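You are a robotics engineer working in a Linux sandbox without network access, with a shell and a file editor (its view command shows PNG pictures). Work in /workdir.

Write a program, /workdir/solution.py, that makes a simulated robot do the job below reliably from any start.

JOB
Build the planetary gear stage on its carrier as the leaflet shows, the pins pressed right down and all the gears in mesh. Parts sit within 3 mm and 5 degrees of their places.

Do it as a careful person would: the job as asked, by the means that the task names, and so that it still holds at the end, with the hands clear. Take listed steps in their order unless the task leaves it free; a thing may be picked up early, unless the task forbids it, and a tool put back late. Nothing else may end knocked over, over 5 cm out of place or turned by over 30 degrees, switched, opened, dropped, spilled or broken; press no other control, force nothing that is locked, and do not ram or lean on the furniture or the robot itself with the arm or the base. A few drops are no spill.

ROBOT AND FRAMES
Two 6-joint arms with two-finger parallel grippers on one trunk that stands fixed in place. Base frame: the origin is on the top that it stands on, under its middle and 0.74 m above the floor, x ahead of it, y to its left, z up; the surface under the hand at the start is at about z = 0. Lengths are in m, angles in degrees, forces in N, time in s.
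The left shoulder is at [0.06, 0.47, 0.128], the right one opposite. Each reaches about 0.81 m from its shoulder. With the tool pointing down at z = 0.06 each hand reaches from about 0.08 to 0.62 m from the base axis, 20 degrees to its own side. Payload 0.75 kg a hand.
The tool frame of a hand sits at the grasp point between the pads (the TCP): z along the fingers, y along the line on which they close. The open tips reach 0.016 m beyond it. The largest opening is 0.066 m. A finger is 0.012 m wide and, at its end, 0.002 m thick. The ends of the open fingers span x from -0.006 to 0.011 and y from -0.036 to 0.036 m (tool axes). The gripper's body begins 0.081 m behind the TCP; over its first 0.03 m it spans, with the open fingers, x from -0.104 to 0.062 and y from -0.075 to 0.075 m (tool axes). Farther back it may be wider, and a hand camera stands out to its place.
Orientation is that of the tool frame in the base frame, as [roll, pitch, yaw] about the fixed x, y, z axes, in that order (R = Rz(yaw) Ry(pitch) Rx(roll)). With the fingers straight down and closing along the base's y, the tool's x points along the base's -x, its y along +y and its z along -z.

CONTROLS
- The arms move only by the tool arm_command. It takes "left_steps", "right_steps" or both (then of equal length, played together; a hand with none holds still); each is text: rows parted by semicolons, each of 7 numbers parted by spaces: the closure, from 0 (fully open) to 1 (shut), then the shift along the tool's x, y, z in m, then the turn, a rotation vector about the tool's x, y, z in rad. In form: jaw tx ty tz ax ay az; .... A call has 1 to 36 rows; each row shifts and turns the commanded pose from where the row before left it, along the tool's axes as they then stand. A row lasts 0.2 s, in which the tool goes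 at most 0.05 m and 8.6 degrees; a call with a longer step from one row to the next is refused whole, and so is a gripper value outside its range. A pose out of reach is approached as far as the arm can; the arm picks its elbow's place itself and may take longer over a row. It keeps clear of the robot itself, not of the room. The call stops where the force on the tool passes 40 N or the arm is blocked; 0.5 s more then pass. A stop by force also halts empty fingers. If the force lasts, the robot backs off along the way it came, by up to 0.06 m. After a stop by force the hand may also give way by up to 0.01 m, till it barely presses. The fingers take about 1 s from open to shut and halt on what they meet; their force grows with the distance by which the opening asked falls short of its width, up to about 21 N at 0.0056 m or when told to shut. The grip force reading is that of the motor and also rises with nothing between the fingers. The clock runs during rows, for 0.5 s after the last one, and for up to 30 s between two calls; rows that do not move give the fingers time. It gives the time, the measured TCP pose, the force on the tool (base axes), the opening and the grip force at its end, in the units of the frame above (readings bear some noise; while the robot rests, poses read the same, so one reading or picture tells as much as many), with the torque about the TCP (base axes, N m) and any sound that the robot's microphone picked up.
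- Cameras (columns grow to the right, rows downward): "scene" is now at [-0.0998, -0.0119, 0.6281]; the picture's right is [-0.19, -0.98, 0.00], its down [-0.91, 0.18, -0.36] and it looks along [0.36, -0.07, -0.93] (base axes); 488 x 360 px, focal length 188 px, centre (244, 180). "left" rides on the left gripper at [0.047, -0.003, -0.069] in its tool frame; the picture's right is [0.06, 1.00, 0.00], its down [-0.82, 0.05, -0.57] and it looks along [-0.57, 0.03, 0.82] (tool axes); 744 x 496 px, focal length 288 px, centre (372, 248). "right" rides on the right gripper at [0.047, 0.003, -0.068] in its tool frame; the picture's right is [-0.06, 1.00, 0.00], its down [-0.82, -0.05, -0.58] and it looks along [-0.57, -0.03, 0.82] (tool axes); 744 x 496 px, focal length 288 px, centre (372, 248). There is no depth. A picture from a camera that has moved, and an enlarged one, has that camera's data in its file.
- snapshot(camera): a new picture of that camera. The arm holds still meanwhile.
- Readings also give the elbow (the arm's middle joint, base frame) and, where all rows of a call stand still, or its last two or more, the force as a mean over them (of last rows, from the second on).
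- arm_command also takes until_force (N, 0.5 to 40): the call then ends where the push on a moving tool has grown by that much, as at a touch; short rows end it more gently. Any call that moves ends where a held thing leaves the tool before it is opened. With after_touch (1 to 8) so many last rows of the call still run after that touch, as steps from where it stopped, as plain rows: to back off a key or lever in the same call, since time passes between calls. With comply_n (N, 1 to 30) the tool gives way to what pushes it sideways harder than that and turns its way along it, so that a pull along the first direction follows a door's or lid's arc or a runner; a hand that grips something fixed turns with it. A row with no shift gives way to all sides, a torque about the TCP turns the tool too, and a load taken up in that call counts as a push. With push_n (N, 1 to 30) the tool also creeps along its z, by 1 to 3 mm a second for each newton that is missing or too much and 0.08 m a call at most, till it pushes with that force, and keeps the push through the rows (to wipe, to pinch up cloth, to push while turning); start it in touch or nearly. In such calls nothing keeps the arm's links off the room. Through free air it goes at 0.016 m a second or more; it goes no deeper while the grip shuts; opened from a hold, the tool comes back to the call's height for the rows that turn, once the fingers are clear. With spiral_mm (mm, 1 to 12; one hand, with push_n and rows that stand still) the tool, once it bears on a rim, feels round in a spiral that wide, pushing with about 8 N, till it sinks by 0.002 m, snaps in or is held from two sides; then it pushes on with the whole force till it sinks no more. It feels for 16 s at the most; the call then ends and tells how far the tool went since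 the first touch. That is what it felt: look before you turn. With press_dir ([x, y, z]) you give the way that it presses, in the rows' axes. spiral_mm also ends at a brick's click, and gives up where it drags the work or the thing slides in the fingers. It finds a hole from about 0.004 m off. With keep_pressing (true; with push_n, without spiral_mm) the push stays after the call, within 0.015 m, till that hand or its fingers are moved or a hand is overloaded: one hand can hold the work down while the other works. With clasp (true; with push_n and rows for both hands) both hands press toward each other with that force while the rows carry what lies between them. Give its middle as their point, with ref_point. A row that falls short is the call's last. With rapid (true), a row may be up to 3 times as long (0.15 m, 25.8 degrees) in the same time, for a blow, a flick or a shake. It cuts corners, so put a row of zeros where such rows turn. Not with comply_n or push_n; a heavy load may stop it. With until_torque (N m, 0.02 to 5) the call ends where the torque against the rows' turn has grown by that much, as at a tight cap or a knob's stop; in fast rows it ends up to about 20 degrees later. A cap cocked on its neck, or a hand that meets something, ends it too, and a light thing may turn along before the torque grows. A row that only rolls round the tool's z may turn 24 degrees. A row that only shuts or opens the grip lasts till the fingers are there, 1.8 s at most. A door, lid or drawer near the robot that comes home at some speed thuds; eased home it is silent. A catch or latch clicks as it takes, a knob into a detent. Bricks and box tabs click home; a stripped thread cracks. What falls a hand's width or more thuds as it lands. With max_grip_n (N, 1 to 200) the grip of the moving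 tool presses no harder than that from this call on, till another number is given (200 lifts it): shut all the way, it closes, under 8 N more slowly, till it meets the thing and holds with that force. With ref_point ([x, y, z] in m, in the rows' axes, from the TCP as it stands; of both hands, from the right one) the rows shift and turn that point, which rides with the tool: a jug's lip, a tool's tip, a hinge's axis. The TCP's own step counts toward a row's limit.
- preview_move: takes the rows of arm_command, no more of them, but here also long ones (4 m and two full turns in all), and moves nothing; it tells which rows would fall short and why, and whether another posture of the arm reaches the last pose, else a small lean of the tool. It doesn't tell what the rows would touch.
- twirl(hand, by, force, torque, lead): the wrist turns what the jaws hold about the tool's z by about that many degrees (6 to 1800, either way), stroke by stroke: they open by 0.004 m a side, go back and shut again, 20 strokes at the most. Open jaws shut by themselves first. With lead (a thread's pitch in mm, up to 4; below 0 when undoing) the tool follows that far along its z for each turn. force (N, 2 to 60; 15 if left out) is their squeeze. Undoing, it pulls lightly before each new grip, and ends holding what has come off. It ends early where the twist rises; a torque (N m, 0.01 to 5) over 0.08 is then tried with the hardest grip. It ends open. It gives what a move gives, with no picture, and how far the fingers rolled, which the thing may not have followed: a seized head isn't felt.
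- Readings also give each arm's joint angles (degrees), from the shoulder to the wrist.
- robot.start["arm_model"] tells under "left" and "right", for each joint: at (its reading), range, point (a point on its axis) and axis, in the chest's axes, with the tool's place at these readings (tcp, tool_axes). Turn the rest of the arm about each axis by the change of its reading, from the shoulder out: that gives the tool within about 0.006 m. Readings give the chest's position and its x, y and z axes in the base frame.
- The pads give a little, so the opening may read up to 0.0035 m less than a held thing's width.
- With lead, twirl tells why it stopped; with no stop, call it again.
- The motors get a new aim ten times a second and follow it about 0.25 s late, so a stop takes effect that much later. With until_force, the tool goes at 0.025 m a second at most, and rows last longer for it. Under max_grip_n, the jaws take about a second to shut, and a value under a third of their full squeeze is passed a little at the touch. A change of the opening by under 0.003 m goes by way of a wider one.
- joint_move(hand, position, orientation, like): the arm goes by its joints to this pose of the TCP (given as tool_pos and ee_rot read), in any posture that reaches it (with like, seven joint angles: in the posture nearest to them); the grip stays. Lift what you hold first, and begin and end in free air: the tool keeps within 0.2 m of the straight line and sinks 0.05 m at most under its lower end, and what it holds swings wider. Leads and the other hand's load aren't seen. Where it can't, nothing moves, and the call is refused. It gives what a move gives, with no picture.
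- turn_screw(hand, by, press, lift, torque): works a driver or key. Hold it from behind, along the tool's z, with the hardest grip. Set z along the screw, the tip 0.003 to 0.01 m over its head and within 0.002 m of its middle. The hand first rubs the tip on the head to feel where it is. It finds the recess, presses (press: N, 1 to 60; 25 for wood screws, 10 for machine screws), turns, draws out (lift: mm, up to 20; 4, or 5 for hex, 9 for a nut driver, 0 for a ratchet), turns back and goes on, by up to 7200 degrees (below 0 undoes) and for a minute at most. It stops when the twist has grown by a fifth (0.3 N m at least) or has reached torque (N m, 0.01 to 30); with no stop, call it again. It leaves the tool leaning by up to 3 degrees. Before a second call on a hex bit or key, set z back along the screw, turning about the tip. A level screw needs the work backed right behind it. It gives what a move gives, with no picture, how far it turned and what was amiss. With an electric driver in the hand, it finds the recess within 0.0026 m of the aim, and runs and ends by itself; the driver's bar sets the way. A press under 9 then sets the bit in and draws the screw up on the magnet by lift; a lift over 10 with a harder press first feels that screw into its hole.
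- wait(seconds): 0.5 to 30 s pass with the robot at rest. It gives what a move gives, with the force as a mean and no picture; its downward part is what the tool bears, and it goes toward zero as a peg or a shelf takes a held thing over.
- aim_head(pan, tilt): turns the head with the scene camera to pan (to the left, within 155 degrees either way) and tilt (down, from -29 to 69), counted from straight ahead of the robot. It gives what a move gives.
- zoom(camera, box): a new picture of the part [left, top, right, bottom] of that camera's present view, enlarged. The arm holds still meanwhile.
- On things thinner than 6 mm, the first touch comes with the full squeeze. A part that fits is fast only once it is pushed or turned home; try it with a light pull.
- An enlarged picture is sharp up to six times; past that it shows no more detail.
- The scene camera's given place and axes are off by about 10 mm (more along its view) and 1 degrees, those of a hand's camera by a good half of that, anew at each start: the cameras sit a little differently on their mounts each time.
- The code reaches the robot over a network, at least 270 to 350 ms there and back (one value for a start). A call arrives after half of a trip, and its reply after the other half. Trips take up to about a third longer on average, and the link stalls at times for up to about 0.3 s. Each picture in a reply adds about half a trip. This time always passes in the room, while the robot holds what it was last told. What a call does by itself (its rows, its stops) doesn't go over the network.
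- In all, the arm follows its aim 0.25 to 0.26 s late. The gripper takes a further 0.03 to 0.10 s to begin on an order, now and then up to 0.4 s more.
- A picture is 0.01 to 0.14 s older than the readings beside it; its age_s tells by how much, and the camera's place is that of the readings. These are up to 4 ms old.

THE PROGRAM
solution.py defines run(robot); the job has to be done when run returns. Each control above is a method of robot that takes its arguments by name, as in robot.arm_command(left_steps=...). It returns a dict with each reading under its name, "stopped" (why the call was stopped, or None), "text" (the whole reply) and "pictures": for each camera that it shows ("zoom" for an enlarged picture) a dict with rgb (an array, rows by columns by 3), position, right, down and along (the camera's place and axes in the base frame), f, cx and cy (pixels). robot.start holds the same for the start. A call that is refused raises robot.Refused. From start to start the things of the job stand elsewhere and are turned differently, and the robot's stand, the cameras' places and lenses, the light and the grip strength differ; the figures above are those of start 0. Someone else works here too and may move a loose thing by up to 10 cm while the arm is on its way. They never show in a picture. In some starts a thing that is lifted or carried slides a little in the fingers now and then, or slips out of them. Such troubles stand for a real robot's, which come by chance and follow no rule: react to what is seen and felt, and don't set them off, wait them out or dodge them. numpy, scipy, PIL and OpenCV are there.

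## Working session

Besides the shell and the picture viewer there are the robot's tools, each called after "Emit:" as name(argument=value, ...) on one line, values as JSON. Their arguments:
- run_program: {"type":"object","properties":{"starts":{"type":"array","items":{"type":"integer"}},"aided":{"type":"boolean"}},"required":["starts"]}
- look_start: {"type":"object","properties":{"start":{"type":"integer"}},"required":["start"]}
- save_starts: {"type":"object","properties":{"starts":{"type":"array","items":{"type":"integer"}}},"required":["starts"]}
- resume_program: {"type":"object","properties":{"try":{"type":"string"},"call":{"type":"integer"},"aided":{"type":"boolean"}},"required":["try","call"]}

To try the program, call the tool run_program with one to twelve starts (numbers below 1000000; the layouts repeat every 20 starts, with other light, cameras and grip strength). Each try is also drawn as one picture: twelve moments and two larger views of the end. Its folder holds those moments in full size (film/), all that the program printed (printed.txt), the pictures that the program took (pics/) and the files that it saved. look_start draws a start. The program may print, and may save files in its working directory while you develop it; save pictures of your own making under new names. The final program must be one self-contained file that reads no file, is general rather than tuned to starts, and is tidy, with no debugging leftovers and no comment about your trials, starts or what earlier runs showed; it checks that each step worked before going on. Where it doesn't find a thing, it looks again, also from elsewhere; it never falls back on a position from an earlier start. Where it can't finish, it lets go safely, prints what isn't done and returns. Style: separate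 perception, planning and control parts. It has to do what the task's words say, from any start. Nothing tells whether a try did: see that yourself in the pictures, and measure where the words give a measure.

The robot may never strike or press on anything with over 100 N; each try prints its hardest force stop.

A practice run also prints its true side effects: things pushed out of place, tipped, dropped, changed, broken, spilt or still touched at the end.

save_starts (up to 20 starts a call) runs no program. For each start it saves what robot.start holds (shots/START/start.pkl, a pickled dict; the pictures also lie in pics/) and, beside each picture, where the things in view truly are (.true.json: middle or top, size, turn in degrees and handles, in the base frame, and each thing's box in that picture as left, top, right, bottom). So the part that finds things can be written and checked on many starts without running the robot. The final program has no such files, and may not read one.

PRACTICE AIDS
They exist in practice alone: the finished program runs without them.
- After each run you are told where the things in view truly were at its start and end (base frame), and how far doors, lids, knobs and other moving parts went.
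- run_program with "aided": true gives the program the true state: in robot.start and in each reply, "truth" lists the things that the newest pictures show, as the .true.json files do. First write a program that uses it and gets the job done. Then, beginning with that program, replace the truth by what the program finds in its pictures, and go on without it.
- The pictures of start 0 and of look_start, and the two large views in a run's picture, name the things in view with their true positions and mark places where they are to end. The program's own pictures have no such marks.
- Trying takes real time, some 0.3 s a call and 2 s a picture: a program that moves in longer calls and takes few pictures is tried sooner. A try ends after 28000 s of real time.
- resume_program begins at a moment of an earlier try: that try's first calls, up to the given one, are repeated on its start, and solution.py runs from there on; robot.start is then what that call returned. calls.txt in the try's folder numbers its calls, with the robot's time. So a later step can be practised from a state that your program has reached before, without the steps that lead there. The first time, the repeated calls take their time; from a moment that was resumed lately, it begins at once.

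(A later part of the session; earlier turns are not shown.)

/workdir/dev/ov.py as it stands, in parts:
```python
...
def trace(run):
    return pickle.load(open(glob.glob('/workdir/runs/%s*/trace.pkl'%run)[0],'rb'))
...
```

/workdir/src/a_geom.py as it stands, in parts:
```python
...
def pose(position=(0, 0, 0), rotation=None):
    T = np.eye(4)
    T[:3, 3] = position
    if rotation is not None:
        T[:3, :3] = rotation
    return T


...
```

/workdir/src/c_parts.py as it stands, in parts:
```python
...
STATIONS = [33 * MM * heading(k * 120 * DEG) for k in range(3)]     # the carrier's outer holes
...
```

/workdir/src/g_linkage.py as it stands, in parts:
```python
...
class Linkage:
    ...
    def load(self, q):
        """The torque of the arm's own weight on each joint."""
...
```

```bash
cd /workdir; cat src/h_arm.py src/i_skills.py src/j_main.py; cat dev/trace.py dev/x1.py dev/ov.py dev/lib.py
```

```text
# ======================================================================================
# Control: moving a soft arm whose joints stick
# ======================================================================================

class Trouble(Exception):
    """A step didn't work out."""


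class Arm:
    """One arm, moved by its joints. Poses of the hand are true ones, by the arm's calibration.

    A joint moves only once its command leads it by more than its friction takes up, so the arm
    keeps track of each joint's lead, and turns it round at once where the joint is to turn round.
    """

    SAG = np.array([0, -0.17, -0.15, 0, 0, 0]) * DEG                  # per N m of load
    FRICTION = np.array([0.19, 0.26, 0.08, 0.19, 0.21, 0.18]) * DEG
    FRICTION_PER_LOAD = np.array([0, 0.07, 0.08, 0, 0, 0]) * DEG
    STIFFNESS = np.array([200.0, 140, 100, 30, 37, 10])             # N m / rad
    ROW_SHIFT, ROW_TURN, ROWS = 0.045, 8 * DEG, 36

    def __init__(self, robot, name):
        self.robot, self.name = robot, name
        shoulder = np.array(robot.start["arm_model"][name]["point"][1]) + robot.start["chest position"]
        self.linkage = Linkage(shoulder)
        self.calibration = Calibration(self.linkage)
        self.lead, self.closure = np.zeros(6), 0.0
        self.heard = ""
        self.part = self.grip = None        # the held part, and its pose in the hand
        self._read(robot.start)
        self.first_view = View(robot.start["pictures"][name])
        self.reported_mount = inverse(self.linkage.forward(self.q)) @ self.first_view.reported
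        self.mount = self.reported_mount

    def _read(self, reply):
        rotation = Rotation.from_euler("xyz", reply[self.name + "_ee_rot"], degrees=True).as_matrix()
        self.q = self.linkage.joints(pose(reply[self.name + "_tool_pos"], rotation))
        self.width, self.force = reply[self.name + "_gripper_width"], np.array(reply[self.name + "_force"])

    @property
    def hand(self):
        return self.calibration.hand(self.q)

    @property
    def camera(self):
        return self.hand @ self.mount

    def _friction(self, q):
        return self.FRICTION + self.FRICTION_PER_LOAD * np.abs(self.linkage.load(q))

    def _balance(self, q):
        """The command that holds the arm at q with no help from friction."""
        return q + self.SAG * self.linkage.load(q)

    def _rows(self, commands):
        rows = []
        for a, b in zip(commands, commands[1:]):
            step = difference(self.linkage.forward(b), self.linkage.forward(a))
            parts = int(1.1 * max(np.linalg.norm(step[:3]) / self.ROW_SHIFT, np.linalg.norm(step[3:]) / self.ROW_TURN)) + 1
            poses = [self.linkage.forward(a + (b - a) * k / parts) for k in range(parts + 1)]
            for step in (inverse(A) @ B for A, B in zip(poses, poses[1:])):
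                rows.append(" ".join(f"{value:.6f}" for value in (self.closure, *step[:3, 3], *rotvec(step))))
        return rows

    def _send(self, commands):
        """Plays joint commands from the present one on; tells whether all were played."""
        rows = self._rows([self._balance(self.q) + self.lead] + list(commands))
        calls = -(-len(rows) // self.ROWS)
        for k in range(calls):
            steps = "; ".join(rows[k * len(rows) // calls:(k + 1) * len(rows) // calls])
            reply = self.robot.arm_command(**{self.name + "_steps": steps})
            self._read(reply)
            self.heard += str(reply.get("heard", ""))
            if reply["stopped"] or any("out of reach" in key for key in reply):
                self.lead = -self.SAG * self.linkage.load(self.q)
                return False
        self.lead = commands[-1] - self._balance(self.q)
        return True

    def follow(self, path, push=None):
        """Goes through joint readings, a row for each; push holds the force to bear down with at each."""
        if not len(path):
            return True
        commands, start, way = [], self.q, np.zeros(6)
        for k, (before, q) in enumerate(zip([start] + list(path), path)):
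            way = np.clip(way + (q - before) / self._friction(q) * 2, -1, 1)
            commands.append(self._balance(q) + way * self._friction(q))
            if push is not None:
                point = PAD if self.part is None else self.grip[:3, 3]
                commands[-1] -= push[k] * self.linkage.jacobian(q, carry(self.linkage.forward(q), point))[2] / self.STIFFNESS
        if not self._send(commands + commands[-1:]):
            return False
        if push is None:
            friction = self._friction(self.q)
            due = np.where(np.abs(way) > 0.99, way * friction, np.clip(self.lead, -friction, friction))
            self.lead += (0.6 if np.abs(self.q - start).max() > 5 * DEG else 0.35) * (due - self.lead)
        return True

    def line(self, T, pace=0.02, start=None):
        """Joint readings along the straight line to T, with a gentle start and end."""
        start = self.hand if start is None else start
        step = difference(T, start)
        length = max(np.linalg.norm(step[:3]), np.linalg.norm(step[3:]) / (250 * DEG))
        count = math.ceil(1.5 * length / pace - 1e-3)
        return [self.calibration.joints(nudged(start, step * ease((k + 1) / count))) for k in range(count)]

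    def swing(self, a, b):
        """Joint readings on the even way from a to b."""
        count = math.ceil((np.abs(b - a) / (np.array([3, 3, 3, 4, 4, 5]) * DEG)).max() - 0.05)
        return [a + (b - a) * ease((k + 1) / count) for k in range(count)]

    def move(self, T, pace=0.02):
        return self.follow(self.line(T, pace))

    def set_fingers(self, width):
        self.closure = float(np.clip(1 - width / WIDEST, 0, 1))
        return self._send([self._balance(self.q) + self.lead] * 2)

    def miss(self, T, point):
        """What is left between hand and T, at a point of the hand, once the shoulder alone has levelled them.

        Also gives the turn of the shoulder that this takes, and the joints' effect on the point.
        """
        q = self.q.copy()
        for _ in range(3):
            hand = self.calibration.hand(q)
            slopes = self.linkage.jacobian(q, carry(self.linkage.forward(q), point))
            error = np.r_[carry(T, point) - carry(hand, point), rotvec(T @ inverse(hand))]
            q[1] += error[2] / slopes[2, 1]
        return error, q[1] - self.q[1], slopes

    def poise(self, T, point, height, tolerance, spin=1.0 * DEG, tries=8):
        """Comes to rest some height over T, so that lowering the shoulder alone brings a point home.

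        Large errors go to the whole arm; small ones go to the wrist, which moves more finely.
        """
        for left in range(tries, -1, -1):
            error, turn, slopes = self.miss(T, point)
            rise = -turn * slopes[2, 1] - height
            off, tilt = np.linalg.norm(error[:2]), np.linalg.norm(error[3:5])
            height_suits = -max(0.4 * height, 1 * MM) < rise < max(height, 1 * MM)
            if off < tolerance and tilt < 0.8 * DEG and abs(error[5]) < spin and height_suits:
                return True
            if not left:
                break
            step = np.zeros(6)
            weights = np.r_[[1 / (0.1 * MM)] * 3, [1 / DEG] * 2, 1 / spin]
            step[[1, 3, 4, 5]] = np.linalg.lstsq(slopes[:, [1, 3, 4, 5]] * weights[:, None], error * weights, rcond=None)[0]
            if np.linalg.norm((error - slopes @ step)[3:5]) > 0.6 * DEG:
                step = np.linalg.solve(slopes, error)
            step[1] = 0 if height_suits and not step[2] else step[1] + turn + height / slopes[2, 1]
            step[np.abs(step) < np.array([0.03, 0, 0.03, 0.3 * tolerance / 0.2 / DEG, 0.3 * tolerance / 0.2 / DEG, 0.2]) * DEG] = 0
            if not self.follow([self.q + step]):
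                return False
        return False

    def lower(self, entry, seated, point, force):
        """From a poise, lowers a point into its guide by the shoulder alone, then straight on to its seat."""
        inside = raised(entry, -1.5 * MM)
        turn = self.miss(inside, point)[1]
        first = [self.q + np.eye(6)[1] * turn * share for share in (0.3, 0.6, 0.85, 1, 1)]
        rest = self.line(seated, 0.004, inside)
        return self.follow(first + rest, np.r_[np.zeros(5), np.linspace(1, force, len(rest))])

    def wriggle(self, T, centre, force, shift, turn):
        """Bears down on T while the hand circles, and turns to and fro about the vertical through centre."""
        path = []
        for share in np.linspace(0, 1, 20):
            size, phase = math.sin(math.pi * share) ** 0.5 if share < 1 else 0, 4 * math.pi * share
            about = pose(centre + size * shift * heading(phase), about_z(turn * math.sin(2 * math.pi * share)))
            path.append(self.calibration.joints(about @ pose(-centre) @ T))
        return self.follow(path, np.full(len(path), force))

    def look(self, box=None):
        """A picture of the hand's camera, or of a box in it; the joint readings are brought up to date."""
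        reply = self.robot.snapshot(camera=self.name) if box is None else self.robot.zoom(camera=self.name, box=box)
        view = View(next(iter(reply["pictures"].values())))
        command = self._balance(self.q) + self.lead
        self.q = self.linkage.joints(view.reported @ inverse(self.reported_mount))
        self.lead = command - self._balance(self.q)
        return view


# ======================================================================================
# Control: the steps of the job
# ======================================================================================

class Worker:
    """One arm with its camera, and what it can do."""

    def __init__(self, robot, name, bench, planner):
        self.arm = Arm(robot, name)
        self.eye = Eye(self.arm, bench)
        self.bench, self.planner = bench, planner
        self.parked = False

    def _rest_pose(self, turn):
        return pose(self.arm.linkage.shoulder * [1, 1, 0] + 0.3 * heading(turn) + 0.33 * UP,
                    about_z(turn) @ about_y(math.pi))

    def park(self):
        """Takes the arm up and out of the head camera's view."""
        arm = self.arm
        if not self.parked:
            if arm.hand[2, 3] < 0.2:
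                self.travel(self._rest_pose(arm.q[0]))
            stops = [arm.q] + [arm.linkage.joints(self._rest_pose(turn)) for turn in (arm.q[0], 0)]
            arm.follow([q for a, b in zip(stops, stops[1:]) for q in arm.swing(a, b)])
            self.parked = True

    def travel(self, goal, margin=15 * MM):
        self.parked = False
        route = None if goal is None else self.planner.route(self.arm, goal, margin)
        if route is None:
            raise Trouble(f"the {self.arm.name} arm finds no clear way")
        if not self.arm.follow(route):
            raise Trouble(f"the {self.arm.name} arm was stopped on its way")

    def calibrate(self):
        """Learns the camera's mount from the fingers, and the joints' errors from views of the fixture."""
        arm, eye = self.arm, self.eye
        eye.find_mount(arm.first_view)
        for height, turn in ((0.17, 0), (0.12, 40), (0.12, -40), (0.15, 20), (0.2, -20)):
            self.travel(self.planner.viewpoint(arm, carry(self.bench.fixture, UP * 26 * MM), height, turn * DEG), 40 * MM)
            eye.look()
            eye.locate_hand(self.bench.stage())
            if len(arm.calibration.sightings) >= 3:
                return
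        raise Trouble(f"the {arm.name} hand's camera doesn't find the fixture")

    def _sight(self, part, shift):
        """Where a loose part is, as this arm has to reach for it."""
        self.eye.look()
        if part.racked:
            self.eye.locate_hand(self.bench.store(), doubt=spread(1 * MM, 0.3 * DEG))
        fit = self.eye.find(part, 1 * MM if part.racked else shift, 0.5 * MM if part.racked else 3 * MM)
        if fit.score < 0.4:
            raise Trouble(f"the {part.kind.name} isn't where it was")
        part.T = levelled(fit.T, part.kind.height / 2)

    def pick(self, part, grasp):
        arm, kind = self.arm, part.kind
        arm.set_fingers(kind.opening)
        self.travel(raised(part.T @ grasp, 0.06))
        self._sight(part, 6 * MM)
        arm.move(raised(part.T @ grasp, 6 * MM))
        self._sight(part, 2 * MM)
        arm.poise(part.T @ grasp, PAD, 0, 1.0 * MM, 2 * DEG, tries=4)
        grip = inverse(arm.hand) @ part.T
        arm.set_fingers(0)
        if not kind.width - 5 * MM < arm.width < kind.width + 2 * MM:
            raise Trouble(f"the fingers didn't close on the {kind.name}")
        self.bench.loose.remove(part)
        arm.part, arm.grip = part, grip
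        arm.grip[1, 3] = inverse(grasp)[1, 3]
        arm.move(raised(arm.hand, 25 * MM), 0.008)

    def _sight_work(self, home, lasting=True):
        """Brings the poses of hand and held part up to date from a close view."""
        arm, eye = self.arm, self.eye
        eye.look(carry(arm.hand @ arm.grip, np.zeros(3)), 1.0 if arm.part.kind.wall else 1.6)
        fit = eye.find_held()
        if fit.score < 0.4:
            raise Trouble(f"the {arm.part.kind.name} isn't seen in the hand")
        arm.grip = fit.T
        if not eye.locate_hand(self.bench.stage(), lasting):
            raise Trouble("the stage isn't seen")

    def _seated(self, home):
        """The hand's pose that has the held part at home, turned as little as may be."""
        arm, period = self.arm, self.arm.part.kind.period
        turn = bearing((inverse(home) @ levelled(arm.hand @ arm.grip))[:3, 0])
        return home @ upright(0, 0, 0, round(turn / period) * period if period else turn) @ inverse(arm.grip)

    def _aim(self, home):
        """Poises the held part over its guide; gives the hand's pose for the seated part."""
        arm, kind = self.arm, self.arm.part.kind
        spin = 1 * DEG if kind.period else 3 * DEG
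        for k in range(5):
            self._sight_work(home, lasting=k < 2)
            seated, foot = self._seated(home), arm.grip[:3, 3]
            entry = raised(seated, kind.entry - 1 * MM)
            if k and arm.poise(entry, foot, 4 * MM, (0.8 + 0.1 * k) * MM, 1.5 * spin, tries=0):
                break
            arm.poise(entry, foot, 4 * MM, 0.6 * MM, spin, tries=5)
        return seated

    def _short_of(self, seated):
        foot = self.arm.grip[:3, 3]
        return carry(self.arm.hand, foot)[2] - carry(seated, foot)[2]

    def place(self, home):
        arm, kind = self.arm, self.arm.part.kind
        goal = self.planner.choose_place(arm, home)
        self.travel(None if goal is None else raised(goal, kind.entry + 12 * MM), 10 * MM)
        for _ in range(4):
            seated = self._aim(home)
            arm.heard = ""
            arm.lower(raised(seated, kind.entry - 1 * MM), seated, arm.grip[:3, 3], 3.0)
            for _ in range(2):
                if self._short_of(seated) > 2.5 * MM:
                    arm.wriggle(seated, home[:3, 3], 1.0, 1.5 * MM, kind.play)
            if self._short_of(seated) < 3 * MM:
                break
            arm.move(raised(seated, kind.entry + 6 * MM), 0.008)
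        else:
            raise Trouble(f"the {kind.name} doesn't go down")
        if kind is PIN:
            there = arm.calibration.joints(seated)
            arm.follow([there] * 5, [6, 9, 12, 12, 12])
            if "snap" not in arm.heard:
                arm.wriggle(seated, home[:3, 3], 18.0, 1 * MM, 5 * DEG)

    def release(self):
        arm, kind = self.arm, self.arm.part.kind
        arm.follow([arm.q])
        arm.set_fingers(kind.width + 6 * MM)
        part, arm.part = arm.part, None
        part.T = arm.hand @ arm.grip
        arm.move(raised(arm.hand, max(kind.seat + kind.entry, kind.seat + kind.height) + 10 * MM - kind.seat - kind.grip), 0.008)
        return part

    def inspect(self, part, home):
        """Fits a part that was let go in the stage."""
        self.arm.set_fingers(min(part.kind.opening + 10 * MM, WIDEST))
        self.eye.look(home[:3, 3], 1.0 if part.kind.wall else 1.6)
        self.eye.locate_hand(self.bench.stage())
        part.T = home
        return self.eye.find(part, 0.7 * MM, 2 * MM, 2 * DEG)


class Job:
    def __init__(self, robot):
        self.robot, self.bench = robot, Bench()
        self.planner = Planner(self.bench)
        self.workers = [Worker(robot, name, self.bench, self.planner) for name in ("left", "right")]

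    def overview(self):
        """The bench in enlarged pictures of the head camera, with both arms out of the way."""
        for worker in self.workers:
            worker.park()
        self.robot.aim_head(pan=0, tilt=69)
        whole = View(self.robot.snapshot(camera="scene")["pictures"]["scene"])
        corners = whole.pixels(carry(inverse(whole.reported), [(x, y, 0) for x in BENCH_AREA[:, 0] for y in BENCH_AREA[:, 1]]))
        low, high = np.maximum(corners.min(0), 2), np.minimum(corners.max(0), whole.size - 2)
        xs, ys = np.linspace(low[0], high[0], 4).astype(int).tolist(), np.linspace(low[1], high[1], 3).astype(int).tolist()
        boxes = [[left - 2, top - 2, right + 2, bottom + 2] for left, right in zip(xs, xs[1:]) for top, bottom in zip(ys, ys[1:])]
        return Overview(View(stitch([self.robot.zoom(camera="scene", box=box)["pictures"]["zoom"] for box in boxes])))

    def take_turn(self, worker):
        for other in self.workers:
            if other is not worker:
                other.park()
        if not worker.arm.calibration.sightings:
            worker.calibrate()

    def install(self, kind, home):
        part = min((p for p in self.bench.loose if p.kind is kind), key=lambda p: np.linalg.norm((p.T - home)[:3, 3]))
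        arm, grasp = self.planner.choose_grasp([w.arm for w in self.workers], part, home)
        worker = next(w for w in self.workers if w.arm is arm)
        self.take_turn(worker)
        arm, grasp = self.planner.choose_grasp([arm], part, home)
        worker.pick(part, grasp)
        worker.place(home)
        part = worker.release()
        worker.inspect(part, home)
        part.T, part.racked = home, False
        self.bench.built.append(part)
        return worker
import pickle,time,traceback,functools
LOG=[];FITS=[];CALLS=[];STATE={'clock':0,'pic':0,'truth':None}
np.set_printoptions(precision=2,suppress=True,linewidth=220)
def log(*a):
    LOG.append('%6.1f c%d p%d '%(STATE['clock'],len(CALLS),STATE['pic'])+' '.join(str(x) for x in a))
def mmdeg(d): return np.r_[d[:3]*1e3,d[3:]/DEG]
SHAPES={id(k.shape):k.name for k in(PIN,BUSH,PLANET,RING,SUN,PLATE)};SHAPES.update({id(FIXTURE):'fixture',id(RACK):'rack',id(STAND):'stand'})
class Spy:
    def __init__(s,r): s.r=r;s.start=r.start;s.Refused=r.Refused
    def __getattr__(s,n):
        def f(**k):
            rep=getattr(s.r,n)(**k)
            STATE['clock']=rep.get('clock',STATE['clock'])
            if rep.get('pictures'): STATE['pic']+=1
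            if rep.get('truth'): STATE['truth']=rep['truth']
            CALLS.append((n,k,{a:b for a,b in rep.items() if a!='pictures'}))
            if rep.get('stopped'): log('STOPPED',rep['stopped'])
            for w in('heard','left the tool','short'):
                if w in rep.get('text',''): log('TEXT',[l[:160] for l in rep['text'].split('\n') if w in l][:2]);break
            return rep
        return f
_fit=fit_shapes
def _pack(s): return SHAPES.get(id(s)) or dict(s.__dict__)
_View=View.__init__
VIEWS=[]
def _vi(self,p):
    _View(self,p);self.n=len(VIEWS);VIEWS.append({k:(cv2.imencode('.png',np.ascontiguousarray(self.rgb))[1] if k=='rgb' else p[k]) for k in('rgb','position','right','down','along','f','cx','cy')})
View.__init__=_vi
def fit_shapes(views,camera,members,guess,covariance,blockers=(),**k):
    f=_fit(views,camera,members,guess,covariance,blockers,**k)
    if views[0].size[0]<1100 or _pack(members[0][0])=='stand':
        FITS.append(dict(view=views[0].n,camera=camera,members=[(_pack(s),T) for s,T in members],guess=guess,cov=covariance,blockers=[(_pack(s),T,m) for s,T,m in blockers],k=k,T=f.T,score=f.score,count=f.count))
        n=_pack(members[0][0])
        log('  fit#%d v%d'%(len(FITS)-1,views[0].n),n if isinstance(n,str) else 'fingers','%.2f n%d'%(f.score,f.count),mmdeg(difference(f.T,guess)))
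    return f
def traced(cls,name,after=None,before=None):
    old=getattr(cls,name)
    def f(self,*a,**k):
        if before: log(name,before(self,*a,**k))
        try: r=old(self,*a,**k)
        except Trouble as t: log(name,'TROUBLE',t);raise
        if after: log(name,'->',after(self,r,*a,**k))
        return r
    setattr(cls,name,f)
def _poise(s,r,T,point,height,*a,**k):
    e,turn,sl=s.miss(T,point);return r,mmdeg(e),'h %.1f'%(-turn*sl[2,1]*1e3),k
traced(Arm,'poise',_poise)
traced(Arm,'set_fingers',lambda s,r,w,**k:'%.1f -> %.1f'%(w*1e3,s.width*1e3))
traced(Arm,'lower',lambda s,r,entry,seated,*a:(r,mmdeg(difference(s.hand,seated)),s.force))
traced(Arm,'wriggle',lambda s,r,T,*a:(r,mmdeg(difference(s.hand,T)),s.force))
traced(Worker,'travel',lambda s,r,g,*a:(s.arm.name,mmdeg(difference(s.arm.hand,g)),'q',(s.arm.q/DEG).round(0)))
traced(Worker,'calibrate',lambda s,r:(s.arm.calibration.values[:8]/DEG,s.arm.calibration.values[8:14]*1e3,s.arm.calibration.values[14:]/DEG))
traced(Worker,'pick',lambda s,r,*a:mmdeg(difference(s.arm.grip,inverse(a[1]))),lambda s,p,G:(s.arm.name,p.kind.name,p.T[:3,3]*1e3,'tilt %.0f'%(180-lean(G)/DEG)))
traced(Worker,'_sight_work',lambda s,r,home,**k:('part-home',carry(inverse(home)@s.arm.hand@s.arm.grip,np.zeros(3))*1e3,'lean %.1f'%(lean(s.arm.hand@s.arm.grip)/DEG)))
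MOVES=[]
_follow=Arm.follow
def _fo(s,path,push=None):
    q0,l0=s.q.copy(),s.lead.copy();r=_follow(s,path,push)
    MOVES.append(dict(arm=s.name,q0=q0,lead0=l0,path=np.array(path),push=push,q1=s.q.copy(),lead1=s.lead.copy(),call=len(CALLS),load=s.part and s.part.kind.name,ok=r));return r
Arm.follow=_fo
def truth_near(p,r=0.03):
    T=STATE['truth'] or []
    if isinstance(T,dict): T=T.get('things',[])
    return [(t['name'],t['centre'],t.get('tilt'),t.get('foot_top_z')) for t in T if np.linalg.norm(np.array(t['centre'][:2])-p[:2])<r]
def dump():
    open('log.txt','w').write('\n'.join(LOG)+'\n')
    pickle.dump(dict(fits=FITS,views=VIEWS,calls=CALLS,moves=MOVES),open('trace.pkl','wb'))

KINDS={k.name:k for k in(PIN,BUSH,PLANET,RING,SUN,PLATE)}
def save_state(job,n):
    b=job.bench;P=lambda p:p and (p.kind.name,p.T,p.racked)
    st=dict(n=n,call=len(CALLS),fixture=b.fixture,rack=b.rack,card=b.card.__dict__,loose=[P(p) for p in b.loose],built=[P(p) for p in b.built],workers=[])
    for w in job.workers:
        a=w.arm;fv=a.first_view
        st['workers'].append(dict(parked=w.parked,arm={k:getattr(a,k) for k in('q','width','force','lead','closure','mount','reported_mount','grip')},part=P(a.part),cal={k:v for k,v in a.calibration.__dict__.items() if k!='linkage'}))
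    st['start']={k:v for k,v in job.robot.start.items() if k!='truth'};st['start']['pictures']={k:dict(v) for k,v in st['start']['pictures'].items()}
    pickle.dump(st,open('ckpt%s.pkl'%n,'wb'));log('CKPT',n,'call',len(CALLS))
def load_state(robot,path):
    st=pickle.load(open(path,'rb'));spy=Spy(robot);spy.start=st['start'];job=Job(spy);b=job.bench
    P=lambda p:p and Part(KINDS[p[0]],p[1],p[2])
    b.fixture,b.rack,b.loose,b.built=st['fixture'],st['rack'],[P(p) for p in st['loose']],[P(p) for p in st['built']];b.card.__dict__.update(st['card'])
    for w,s in zip(job.workers,st['workers']):
        w.parked=s['parked'];w.arm.__dict__.update(s['arm']);w.arm.part=P(s['part']);w.arm.calibration.__dict__.update(s['cal'])
    return job,st['n']
def run(robot):
    t0=time.time()
    try:
        job=Job(Spy(robot))
        log(job.bench.survey(job.overview()),[(p.kind.name,(p.T[:2,3]*1e3).round()) for p in job.bench.loose])
        for n,(kind,home) in enumerate(stage_plan(job.bench.fixture)):
            save_state(job,n)
            w=job.install(kind,home)
            log('TRUTH',home[:3,3]*1e3,[t for t in truth_near(home[:3,3],0.015) if kind.name in t[0].replace('planet pin','pin')])
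    except Exception: log(traceback.format_exc());print(LOG[-1][-300:])
    dump();print('real',time.time()-t0)
# usage: ov.py run fit,fit[+fit] [scale] [cols] [crop]
from lib import *
import numpy as np,cv2
g=load('a_','b_','c_');globals().update(g)
SH={k.name:k.shape for k in(PIN,BUSH,PLANET,RING,SUN,PLATE)};SH.update(fixture=FIXTURE,rack=RACK,stand=STAND)
def shp(s):
    if isinstance(s,str): return SH[s]
    x=Shape();x.__dict__.update(s);return x
def trace(run):
    return pickle.load(open(glob.glob('/workdir/runs/%s*/trace.pkl'%run)[0],'rb'))
def view(t,n):
    p=dict(t['views'][n]);p['rgb']=cv2.imdecode(p['rgb'],1);return View(p)
def unpack(f): return [(shp(s),T) for s,T in f['members']],[(shp(s),T,m) for s,T,m in f['blockers']]
if __name__=='__main__':
    t=trace(sys.argv[1]);sc=float(sys.argv[3]) if len(sys.argv)>3 else 1;ims=[];crop=int(sys.argv[5]) if len(sys.argv)>5 else None
    for item in sys.argv[2].split(','):
        if item[0]=='v': ims.append(cv2.resize(view(t,int(item[1:])).rgb,None,fx=sc,fy=sc));continue
        img=None;ks=item.split('+')
        for j,(k,col) in enumerate(zip(ks,[(255,0,0),(0,255,0),(0,0,255),(255,255,0)])):
            f=t['fits'][int(k)];v=view(t,f['view']);m,b=unpack(f)
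            img=draw(g,v,f['camera'],[(s,f['T']@T) for s,T in m],b,sc,img,col,crop if j==len(ks)-1 else None)
        ims.append(img)
    mont(ims,cols=int(sys.argv[4]) if len(sys.argv)>4 else 2,labels=sys.argv[2].split(','))
import sys,pickle,glob,os,time
sys.path.insert(0,'/workdir/dev')
from mont import mont
def load(*names):
    g={}
    for n in names:
        f=glob.glob('/workdir/src/%s*.py'%n)[0]
        exec(compile(open(f).read(),f,'exec'),g)
    return g
def draw(g,view,camera,placed,blockers=(),sc=2,img=None,col=(255,0,0),crop=None):
    import cv2,numpy as np
    back=g['inverse'](camera)
    o=g['Outline'](view,[(s,back@T) for s,T in placed],[(s,back@T,m) for s,T,m in blockers])
    if img is None: img=cv2.resize(view.rgb,None,fx=sc,fy=sc,interpolation=cv2.INTER_CUBIC)
    for p,n in zip(o.pixels,o.normals):
        q=(p+0.5)*sc-0.5;t=np.array([n[1],-n[0]])*1.5
        cv2.line(img,tuple(int(v*16) for v in q-t),tuple(int(v*16) for v in q+t),col,1,cv2.LINE_AA,4)
    if crop is not None and len(o):
        lo=np.maximum((o.pixels.min(0)-crop)*sc,0).astype(int);hi=((o.pixels.max(0)+crop)*sc).astype(int)
        return img[lo[1]:hi[1],lo[0]:hi[0]].copy()
    return img
```

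```bash
cd /workdir; ls runs; grep -n "CKPT" runs/012_start3*/log.txt; awk '/CKPT 1 /,0' runs/012_start3*/log.txt | cut -c1-210 | head -130
```

```text
002_start1
003_start1
004_start1
005_start1
005_start21
005_start41
006_start1
007_start1
008_start100
008_start101
008_start102
008_start103
008_start104
008_start105
008_start106
008_start107
008_start108
008_start109
009_start110
009_start111
009_start112
009_start113
009_start114
009_start115
009_start116
009_start117
009_start118
009_start119
010_start1
011_start1
011_start2
012_start1
012_start16
012_start3
012_start4
3:   7.7 c10 p7 CKPT 0 call 10
38:  66.8 c38 p15 CKPT 1 call 38
65: 105.3 c61 p20 CKPT 2 call 61
  66.8 c38 p15 CKPT 1 call 38
  66.8 c38 p15 pick ('right', 'pin', array([ 214.41, -292.1 ,    4.  ]), 'tilt 0')
  69.1 c39 p15 set_fingers -> 32.0 -> 31.7
  73.5 c40 p15 travel -> ('right', array([ 1.66,  0.69,  1.32,  0.17,  0.02, -0.04]), 'q', array([ 47., -17., 132.,   2.,  66.,  -4.]))
  73.5 c41 p16   fit#15 v12 rack 0.76 n213 [ 2.06 -0.32  1.98  0.15  0.24 -0.12]
  73.5 c41 p16   fit#16 v12 pin 0.65 n62 [ 0.17  0.04 -0.16  0.02 -0.17  0.  ]
  76.2 c43 p17   fit#17 v13 rack 0.71 n187 [ 0.46 -0.12 -0.51 -0.12  0.23 -0.14]
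  76.2 c43 p17   fit#18 v13 pin 0.60 n62 [ 0.03 -0.07 -0.04 -0.13 -0.02  0.  ]
  78.1 c44 p17 poise -> (True, array([ 0.09,  0.2 , -0.  ,  0.47, -0.03, -0.07]), 'h 0.1', {'tries': 4})
  79.7 c45 p17 set_fingers -> 0.0 -> 10.6
  81.7 c46 p17 pick -> [-0.39  0.    0.06 -0.27 -0.37  0.07]
  86.8 c47 p17 travel -> ('right', array([-0.85,  1.17,  2.16,  0.4 , -0.12,  0.04]), 'q', array([80., 23., 86.,  1., 72., -1.]))
  86.8 c48 p18   fit#19 v14 pin 0.73 n80 [ 0.43  0.07 -0.6   0.13  0.11  0.  ]
  86.8 c48 p18   fit#20 v14 fixture 0.67 n229 [-0.13 -0.63 -0.41  0.33 -0.11  0.04]
  86.8 c48 p18 _sight_work -> ('part-home', array([-0.23,  2.09, 27.1 ]), 'lean 0.2')
  93.7 c53 p18 poise -> (False, array([ 0.17,  0.7 , -0.  ,  0.57,  0.22, -0.33]), 'h 6.0', {'tries': 5})
  93.7 c54 p19   fit#21 v15 pin 0.71 n80 [ 0.1   0.02 -0.17  0.08  0.02  0.  ]
  93.7 c54 p19   fit#22 v15 fixture 0.65 n214 [ 0.27  0.13  0.25 -0.13  0.1   0.02]
  93.7 c54 p19 _sight_work -> ('part-home', array([ 0.51,  1.3 , 17.57]), 'lean 0.7')
  93.7 c54 p19 poise -> (True, array([-0.27,  0.16, -0.  ,  0.34,  0.36, -0.  ]), 'h 6.4', {'tries': 0})
  97.3 c55 p19 TEXT ['heard: snap']
  97.3 c55 p19 lower -> (True, array([-0.74,  0.48,  0.05,  0.46,  0.1 ,  0.23]), array([-0.9,  1.4, 12.6]))
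 101.9 c58 p19 set_fingers -> 18.0 -> 17.6
 105.3 c60 p19 set_fingers -> 42.0 -> 41.6
 105.3 c61 p20   fit#23 v16 fixture 0.60 n231 [-0.2   0.2  -0.19 -0.08 -0.01 -0.01]
 105.3 c61 p20   fit#24 v16 pin 0.66 n60 [-0.25  0.07  0.55 -0.29 -0.27  0.  ]
 105.3 c61 p20 TRUTH [133.09 -21.27  14.  ] [('planet pin', [0.133, -0.021, 0.034], 1, [0.014, 0.054])]
 105.3 c61 p20 CKPT 2 call 61
 105.3 c61 p20 pick ('right', 'pin', array([ 214.52, -334.1 ,    4.  ]), 'tilt 0')
 107.8 c62 p20 set_fingers -> 32.0 -> 31.7
 112.8 c63 p20 travel -> ('right', array([ 1.08,  0.5 ,  0.11,  0.31,  0.13, -0.38]), 'q', array([ 39., -23., 137.,   2.,  67.,   3.]))
 112.8 c64 p21   fit#25 v17 rack 0.73 n271 [ 0.48  0.3   1.22  0.17  0.15 -0.12]
 112.8 c64 p21   fit#26 v17 pin 0.66 n62 [ 0.24  0.06 -0.13 -0.   -0.13  0.  ]
 115.3 c66 p22   fit#27 v18 rack 0.71 n225 [ 0.21 -0.35 -0.53  0.01  0.24 -0.02]
 115.3 c66 p22   fit#28 v18 pin 0.59 n62 [ 0.05 -0.   -0.14 -0.04 -0.05 -0.  ]
 117.1 c67 p22 poise -> (True, array([-0.05,  0.45, -0.  ,  0.01, -0.21,  0.03]), 'h 0.2', {'tries': 4})
 118.7 c68 p22 set_fingers -> 0.0 -> 10.6
 120.7 c69 p22 pick -> [-0.21  0.    0.2   0.12 -0.12 -0.03]
 124.6 c70 p22 travel -> ('right', array([-0.95, -0.36,  1.01,  0.02, -0.02,  0.33]), 'q', array([ 78.,  13., 102.,   2.,  66.,  -3.]))
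 124.6 c71 p23   fit#29 v19 pin 0.76 n80 [-0.08 -0.14 -0.97 -0.44 -0.01 -0.  ]
 124.6 c71 p23   fit#30 v19 fixture 0.67 n217 [ 0.13  0.95 -0.23 -0.32 -0.19  0.06]
 124.6 c71 p23 _sight_work -> ('part-home', array([-0.29, -0.17, 26.35]), 'lean 0.9')
 129.0 c74 p23 poise -> (True, array([-0.16, -0.54, -0.  , -0.05,  0.18, -0.22]), 'h 5.0', {'tries': 5})
 129.0 c75 p24   fit#31 v20 pin 0.67 n80 [ 0.03  0.04 -0.05 -0.1  -0.01 -0.  ]
 129.0 c75 p24   fit#32 v20 fixture 0.63 n192 [-0.03  0.27 -0.42 -0.06  0.01 -0.03]
 129.0 c75 p24 _sight_work -> ('part-home', array([ 1.04,  2.55, 16.42]), 'lean 1.1')
 129.0 c75 p24 poise -> (False, array([-0.78, -1.15, -0.  , -0.27,  0.12, -0.  ]), 'h 5.3', {'tries': 0})
 132.4 c77 p24 poise -> (True, array([ 0.39,  0.37, -0.  ,  0.15, -0.15,  0.1 ]), 'h 5.7', {'tries': 5})
 132.4 c78 p25   fit#33 v21 pin 0.70 n80 [ 0.   -0.02  0.01  0.09  0.03  0.  ]
 132.4 c78 p25   fit#34 v21 fixture 0.64 n195 [ 0.11  0.    0.3   0.02 -0.02 -0.02]
 132.4 c78 p25 _sight_work -> ('part-home', array([ 0.6 ,  1.89, 16.64]), 'lean 0.8')
 132.4 c78 p25 poise -> (True, array([-0.33, -0.44, -0.  , -0.03, -0.07, -0.  ]), 'h 5.5', {'tries': 0})
 136.1 c79 p25 lower -> (True, array([ 1.6 ,  4.33,  6.71,  1.26, -0.42, -0.01]), array([ 1.2,  0.6, 18.4]))
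 141.1 c80 p25 wriggle -> (True, array([ 1.42,  3.81,  6.28,  0.97, -0.28, -0.12]), array([-1. , -5.4,  6. ]))
 146.1 c81 p25 wriggle -> (True, array([ 1.42,  4.1 ,  6.27,  0.89, -0.17, -0.32]), array([ 0. , -4. ,  3.9]))
 147.7 c83 p26   fit#35 v22 pin 0.60 n79 [-0.37 -0.12 -5.56  0.75  3.15 -0.  ]
 147.7 c83 p26   fit#36 v22 fixture 0.64 n195 [-0.13 -0.17  0.01 -0.04  0.   -0.  ]
 147.7 c83 p26 _sight_work -> ('part-home', array([ 1.34,  1.14, 22.46]), 'lean 2.9')
 154.5 c88 p26 poise -> (False, array([-0.2 , -0.69, -0.  ,  0.23, -0.12, -0.47]), 'h 4.8', {'tries': 5})
 154.5 c89 p27   fit#37 v23 pin 0.76 n81 [ 1.36  0.16 -1.29 -0.29  1.83 -0.  ]
 154.5 c89 p27   fit#38 v23 fixture 0.60 n170 [0.17 0.36 0.02 0.03 0.01 0.02]
 154.5 c89 p27 _sight_work -> ('part-home', array([ 0.46,  0.29, 17.25]), 'lean 1.2')
 154.5 c89 p27 poise -> (False, array([-0.14,  1.33, -0.  ,  2.01, -0.66, -0.  ]), 'h 6.1', {'tries': 0})
 156.4 c90 p27 poise -> (True, array([ 0.37,  0.28, -0.  ,  0.25, -0.19, -0.31]), 'h 4.5', {'tries': 5})
 156.4 c91 p28   fit#39 v24 pin 0.75 n81 [-0.03  0.    0.06  0.02  0.07 -0.  ]
 156.4 c91 p28   fit#40 v24 fixture 0.60 n174 [-0.32  0.09 -0.07 -0.03  0.02  0.03]
 156.4 c91 p28 _sight_work -> ('part-home', array([ 0.54,  1.78, 15.48]), 'lean 0.5')
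 156.4 c91 p28 poise -> (True, array([-0.31, -0.62, -0.  ,  0.13, -0.14, -0.  ]), 'h 4.4', {'tries': 0})
 160.1 c92 p28 lower -> (True, array([ 0.51,  0.95,  4.96,  0.92, -0.2 ,  0.11]), array([-0.8, -1.4, 17.4]))
 165.1 c93 p28 wriggle -> (True, array([-0.08,  0.46,  4.05,  0.71, -0.27,  0.1 ]), array([-0.4,  0. ,  6.4]))
 170.2 c94 p28 wriggle -> (True, array([-0.05,  0.51,  4.  ,  0.56,  0.14, -0.08]), array([ 0.2, -1.1,  6.4]))
 171.8 c96 p29   fit#41 v25 pin 0.53 n79 [-2.03 -0.18 -3.53  0.35 -1.19 -0.  ]
 171.8 c96 p29   fit#42 v25 fixture 0.63 n174 [ 0.38 -0.03  0.03  0.06  0.04 -0.01]
 171.8 c96 p29 _sight_work -> ('part-home', array([ 0.78,  1.53, 21.83]), 'lean 1.1')
 173.8 c97 p29 poise -> (True, array([ 0.37,  0.27, -0.  ,  0.27,  0.22, -0.04]), 'h 5.7', {'tries': 5})
 173.8 c98 p30   fit#43 v26 pin 0.81 n80 [ 3.1   0.22 -4.45 -0.27 -4.73  0.  ]
 173.8 c98 p30   fit#44 v26 fixture 0.59 n161 [-0.15 -0.31  0.02 -0.03 -0.04  0.01]
 173.8 c98 p30 _sight_work -> ('part-home', array([ 0.3 ,  0.6 , 21.13]), 'lean 5.6')
 173.8 c98 p30 poise -> (False, array([ 0.2 ,  1.97, -0.  , -4.07,  0.33,  0.  ]), 'h 9.9', {'tries': 0})
 177.0 c100 p30 poise -> (True, array([ 0.38, -0.32, -0.  , -0.44,  0.09,  0.13]), 'h 4.5', {'tries': 5})
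 177.0 c101 p31   fit#45 v27 pin 0.76 n80 [ 0.08  0.01 -0.17  0.01 -0.12  0.  ]
 177.0 c101 p31   fit#46 v27 fixture 0.57 n146 [ 0.1  -0.02 -0.23 -0.13 -0.05 -0.03]
 177.0 c101 p31 _sight_work -> ('part-home', array([ 0.32,  2.36, 15.97]), 'lean 1.5')
 177.0 c101 p31 poise -> (False, array([-0.08, -1.07, -0.  , -0.78,  0.11, -0.  ]), 'h 4.9', {'tries': 0})
 179.1 c102 p31 poise -> (True, array([ 0.13, -0.31, -0.  , -0.6 ,  0.05, -0.  ]), 'h 5.0', {'tries': 5})
 179.1 c103 p32   fit#47 v28 pin 0.76 n80 [ 0.    0.01 -0.02 -0.04 -0.02 -0.  ]
 179.1 c103 p32   fit#48 v28 fixture 0.57 n147 [-0.02 -0.01  0.    0.01 -0.    0.01]
 179.1 c103 p32 _sight_work -> ('part-home', array([ 0.7 ,  2.46, 16.11]), 'lean 1.6')
 179.1 c103 p32 poise -> (False, array([-0.46, -1.13, -0.  , -0.82,  0.07, -0.  ]), 'h 5.0', {'tries': 0})
 182.4 c105 p32 poise -> (True, array([-0.04, -0.13, -0.  , -0.56,  0.01,  0.23]), 'h 5.4', {'tries': 5})
 182.4 c106 p33   fit#49 v29 pin 0.74 n80 [-0.01 -0.01  0.04  0.01  0.05 -0.  ]
 182.4 c106 p33   fit#50 v29 fixture 0.57 n148 [ 0.03 -0.12  0.28  0.    0.    0.03]
 182.4 c106 p33 _sight_work -> ('part-home', array([ 1.25,  2.42, 16.48]), 'lean 1.5')
 182.4 c106 p33 poise -> (False, array([-0.98, -1.  , -0.  , -0.71, -0.  , -0.  ]), 'h 5.4', {'tries': 0})
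 185.7 c108 p33 poise -> (True, array([-0.45,  0.24, -0.  , -0.32, -0.  , -0.23]), 'h 5.3', {'tries': 5})
 188.5 c109 p33 lower -> (True, array([ 0.51,  1.82,  3.95,  0.58, -0.14, -0.03]), array([-0.2, -0.1, 16.1]))
 193.6 c110 p33 wriggle -> (True, array([ 0.31,  1.81,  3.34,  0.59, -0.04, -0.13]), array([-0.6, -1.9,  7.7]))
 198.6 c111 p33 wriggle -> (True, array([ 0.12,  2.12,  3.34,  0.38, -0.11, -0.03]), array([-0.4, -0.7,  7.7]))
 200.2 c113 p34   fit#51 v30 pin 0.49 n84 [-0.31 -0.39 -2.65 -0.05 -4.43 -0.  ]
 200.2 c113 p34   fit#52 v30 fixture 0.57 n146 [-0.26  0.01 -0.11 -0.07  0.   -0.03]
 200.2 c113 p34 _sight_work -> ('part-home', array([ 1.04,  2.24, 19.94]), 'lean 4.9')
 203.5 c115 p34 poise -> (True, array([-0.41, -0.14, -0.  ,  0.25,  0.38, -0.04]), 'h 4.5', {'tries': 5})
 203.5 c116 p35   fit#53 v31 pin 0.56 n83 [ 2.29  0.17 -3.82 -0.21 -3.9   0.  ]
 203.5 c116 p35   fit#54 v31 fixture 0.59 n126 [ 0.27  0.19 -0.19 -0.12 -0.09 -0.03]
 203.5 c116 p35 _sight_work -> ('part-home', array([ 0.76,  0.99, 19.54]), 'lean 4.7')
 203.5 c116 p35 poise -> (False, array([-0.36,  1.19, -0.  , -3.39,  0.52, -0.  ]), 'h 8.4', {'tries': 0})
 210.4 c121 p35 poise -> (True, array([-0.46, -0.21, -0.  ,  0.21,  0.4 , -0.85]), 'h 4.4', {'tries': 5})
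 210.4 c122 p36   fit#55 v32 pin 0.82 n82 [ 0.87  0.25 -2.    0.35 -0.56  0.  ]
 210.4 c122 p36   fit#56 v32 fixture 0.54 n112 [-0.21 -0.22 -0.02 -0.08 -0.02  0.05]
 210.4 c122 p36 _sight_work -> ('part-home', array([ 1.24,  1.85, 17.56]), 'lean 1.6')
 210.4 c122 p36 poise -> (False, array([-0.94, -0.16, -0.  , -0.32,  0.76, -0.01]), 'h 6.4', {'tries': 0})
 216.0 c126 p36 poise -> (True, array([ 0.36,  0.32, -0.  , -0.17,  0.34, -0.5 ]), 'h 6.8', {'tries': 5})
 216.0 c127 p37   fit#57 v33 pin 0.80 n82 [ 0.01 -0.01 -0.   -0.01 -0.   -0.  ]
 216.0 c127 p37   fit#58 v33 fixture 0.57 n118 [ 0.02 -0.01 -0.26 -0.   -0.   -0.02]
 216.0 c127 p37 _sight_work -> ('part-home', array([ 0.66,  2.17, 18.12]), 'lean 1.5')
 216.0 c127 p37 poise -> (True, array([-0.33, -0.34, -0.  , -0.35,  0.33, -0.01]), 'h 7.0', {'tries': 0})
 219.5 c128 p37 lower -> (True, array([ 0.1 , -0.4 , 11.67,  0.4 ,  0.08, -0.  ]), array([-1.8, -5.9, 32.2]))
 224.6 c129 p37 wriggle -> (True, array([-0.1 , -0.48, 11.69,  0.48, -0.13,  0.14]), array([ -4.2, -16.7,  19.8]))
 229.6 c130 p37 wriggle -> (True, array([-0.08, -0.3 , 11.75,  0.11,  0.11, -0.21]), array([ -3.5, -16.4,  18.6]))
 231.0 c131 p37 Traceback (most recent call last):
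  File "solution.py", line 1528, in run
    w=job.install(kind,home)
  File "solution.py", line 1427, in install
    worker.place(home)
    ~~~~~~~~~~~~^^^^^^
  File "solution.py", line 1370, in place
    raise Trouble(f"the {kind.name} doesn't go down")
<run_path>.Trouble: the pin doesn't go down
```

```bash
cd /workdir/dev; cat > q1.py <<'E'
from ov import *
np.set_printoptions(precision=2,suppress=True,linewidth=220)
t=trace('012_start3')
for c in (47,53,54,70,74,77,78,79,80,81,82,88,90,91,92,93,94,95):
    n,k,r=t['calls'][c]
    T=r.get('truth')
    print(c+1,n,[ (x['name'],x['centre'],x.get('tilt'),x.get('foot_top_z')) for x in (T or []) if 'pin' in x['name'] and abs(x['centre'][1])<0.13] if T else None)
print([x for x in t['calls'][77][2]['truth'] if 'carrier' in x['name'] or 'pin' in x['name']])
print([h[:3,3]*1e3 for k,h in [(0,pickle.load(open(glob.glob('/workdir/runs/012_start3*/ckpt2.pkl')[0],'rb'))['fixture']@pose(s)) for s in STATIONS]])
E
python3 q1.py
```

```text
48 zoom [('planet pin', [0.183, -0.05, 0.034], 1, [0.014, 0.054]), ('planet pin', [0.133, -0.02, 0.06], 1, [0.04, 0.081])]
54 zoom [('planet pin', [0.183, -0.05, 0.034], 1, [0.014, 0.054]), ('planet pin', [0.134, -0.021, 0.051], 1, [0.031, 0.071])]
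55 arm_command [('planet pin', [0.183, -0.05, 0.034], 1, [0.014, 0.054]), ('planet pin', [0.134, -0.021, 0.034], 1, [0.014, 0.054])]
71 zoom [('planet pin', [0.183, -0.05, 0.034], 1, [0.014, 0.054]), ('planet pin', [0.133, -0.021, 0.034], 1, [0.014, 0.054]), ('planet pin', [0.134, -0.078, 0.06], 1, [0.04, 0.08])]
75 zoom [('planet pin', [0.183, -0.05, 0.034], 1, [0.014, 0.054]), ('planet pin', [0.133, -0.021, 0.034], 1, [0.014, 0.054]), ('planet pin', [0.135, -0.076, 0.05], 1, [0.03, 0.07])]
78 zoom [('planet pin', [0.133, -0.021, 0.034], 1, [0.014, 0.054]), ('planet pin', [0.134, -0.076, 0.05], 1, [0.03, 0.07])]
79 arm_command [('planet pin', [0.133, -0.021, 0.034], 1, [0.014, 0.054]), ('planet pin', [0.136, -0.074, 0.046], 5, [0.025, 0.067])]
80 arm_command [('planet pin', [0.133, -0.021, 0.034], 1, [0.014, 0.054]), ('planet pin', [0.136, -0.074, 0.046], 4, [0.026, 0.067])]
81 arm_command [('planet pin', [0.133, -0.021, 0.034], 1, [0.014, 0.054]), ('planet pin', [0.136, -0.074, 0.046], 4, [0.026, 0.067])]
82 arm_command [('planet pin', [0.133, -0.021, 0.034], 1, [0.014, 0.054]), ('planet pin', [0.134, -0.077, 0.057], 5, [0.036, 0.077])]
83 zoom [('planet pin', [0.183, -0.05, 0.034], 1, [0.014, 0.054]), ('planet pin', [0.133, -0.021, 0.034], 1, [0.014, 0.054]), ('planet pin', [0.134, -0.077, 0.057], 5, [0.036, 0.077])]
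89 zoom [('planet pin', [0.183, -0.05, 0.034], 1, [0.014, 0.054]), ('planet pin', [0.133, -0.021, 0.034], 1, [0.014, 0.054]), ('planet pin', [0.134, -0.077, 0.05], 1, [0.03, 0.071])]
91 zoom [('planet pin', [0.183, -0.05, 0.034], 1, [0.014, 0.054]), ('planet pin', [0.133, -0.021, 0.034], 1, [0.014, 0.054]), ('planet pin', [0.134, -0.076, 0.049], 1, [0.029, 0.069])]
92 arm_command [('planet pin', [0.183, -0.05, 0.034], 1, [0.014, 0.054]), ('planet pin', [0.133, -0.021, 0.034], 1, [0.014, 0.054]), ('planet pin', [0.134, -0.077, 0.046], 5, [0.025, 0.066])]
93 arm_command [('planet pin', [0.183, -0.05, 0.034], 1, [0.014, 0.054]), ('planet pin', [0.133, -0.021, 0.034], 1, [0.014, 0.054]), ('planet pin', [0.134, -0.078, 0.045], 7, [0.025, 0.066])]
94 arm_command [('planet pin', [0.183, -0.05, 0.034], 1, [0.014, 0.054]), ('planet pin', [0.133, -0.021, 0.034], 1, [0.014, 0.054]), ('planet pin', [0.134, -0.078, 0.045], 7, [0.025, 0.066])]
95 arm_command [('planet pin', [0.183, -0.05, 0.034], 1, [0.014, 0.054]), ('planet pin', [0.133, -0.021, 0.034], 1, [0.014, 0.054]), ('planet pin', [0.134, -0.08, 0.059], 6, [0.039, 0.08])]
96 zoom [('planet pin', [0.183, -0.05, 0.034], 1, [0.014, 0.054]), ('planet pin', [0.133, -0.021, 0.034], 1, [0.014, 0.054]), ('planet pin', [0.134, -0.08, 0.06], 6, [0.039, 0.08])]
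[{'name': 'carrier plate', 'centre': [0.23, 0.341, 0.01], 'size': [0.082, 0.074, 0.02], 'yaw': -97.0, 'tilt': 0, 'foot_top_z': [0.0, 0.02]}, {'name': 'planet pin', 'centre': [0.133, -0.021, 0.034], 'size': [0.012, 0.012, 0.04], 'yaw': -60.0, 'tilt': 1, 'foot_top_z': [0.014, 0.054]}, {'name': 'planet pin', 'centre': [0.134, -0.076, 0.05], 'size': [0.012, 0.012, 0.04], 'yaw': -45.0, 'tilt': 1, 'foot_top_z': [0.03, 0.07]}]
[array([182.54, -49.93,   0.  ]), array([133.09, -21.27,   0.  ]), array([132.99, -78.43,   0.  ])]
```

```bash
cd /workdir; awk '/CKPT 9 /,0' runs/012_start1_*/log.txt runs/012_start1/log.txt 2>/dev/null | grep -v "poise" | cut -c1-190 | head -120
```

```text
(no output)
```

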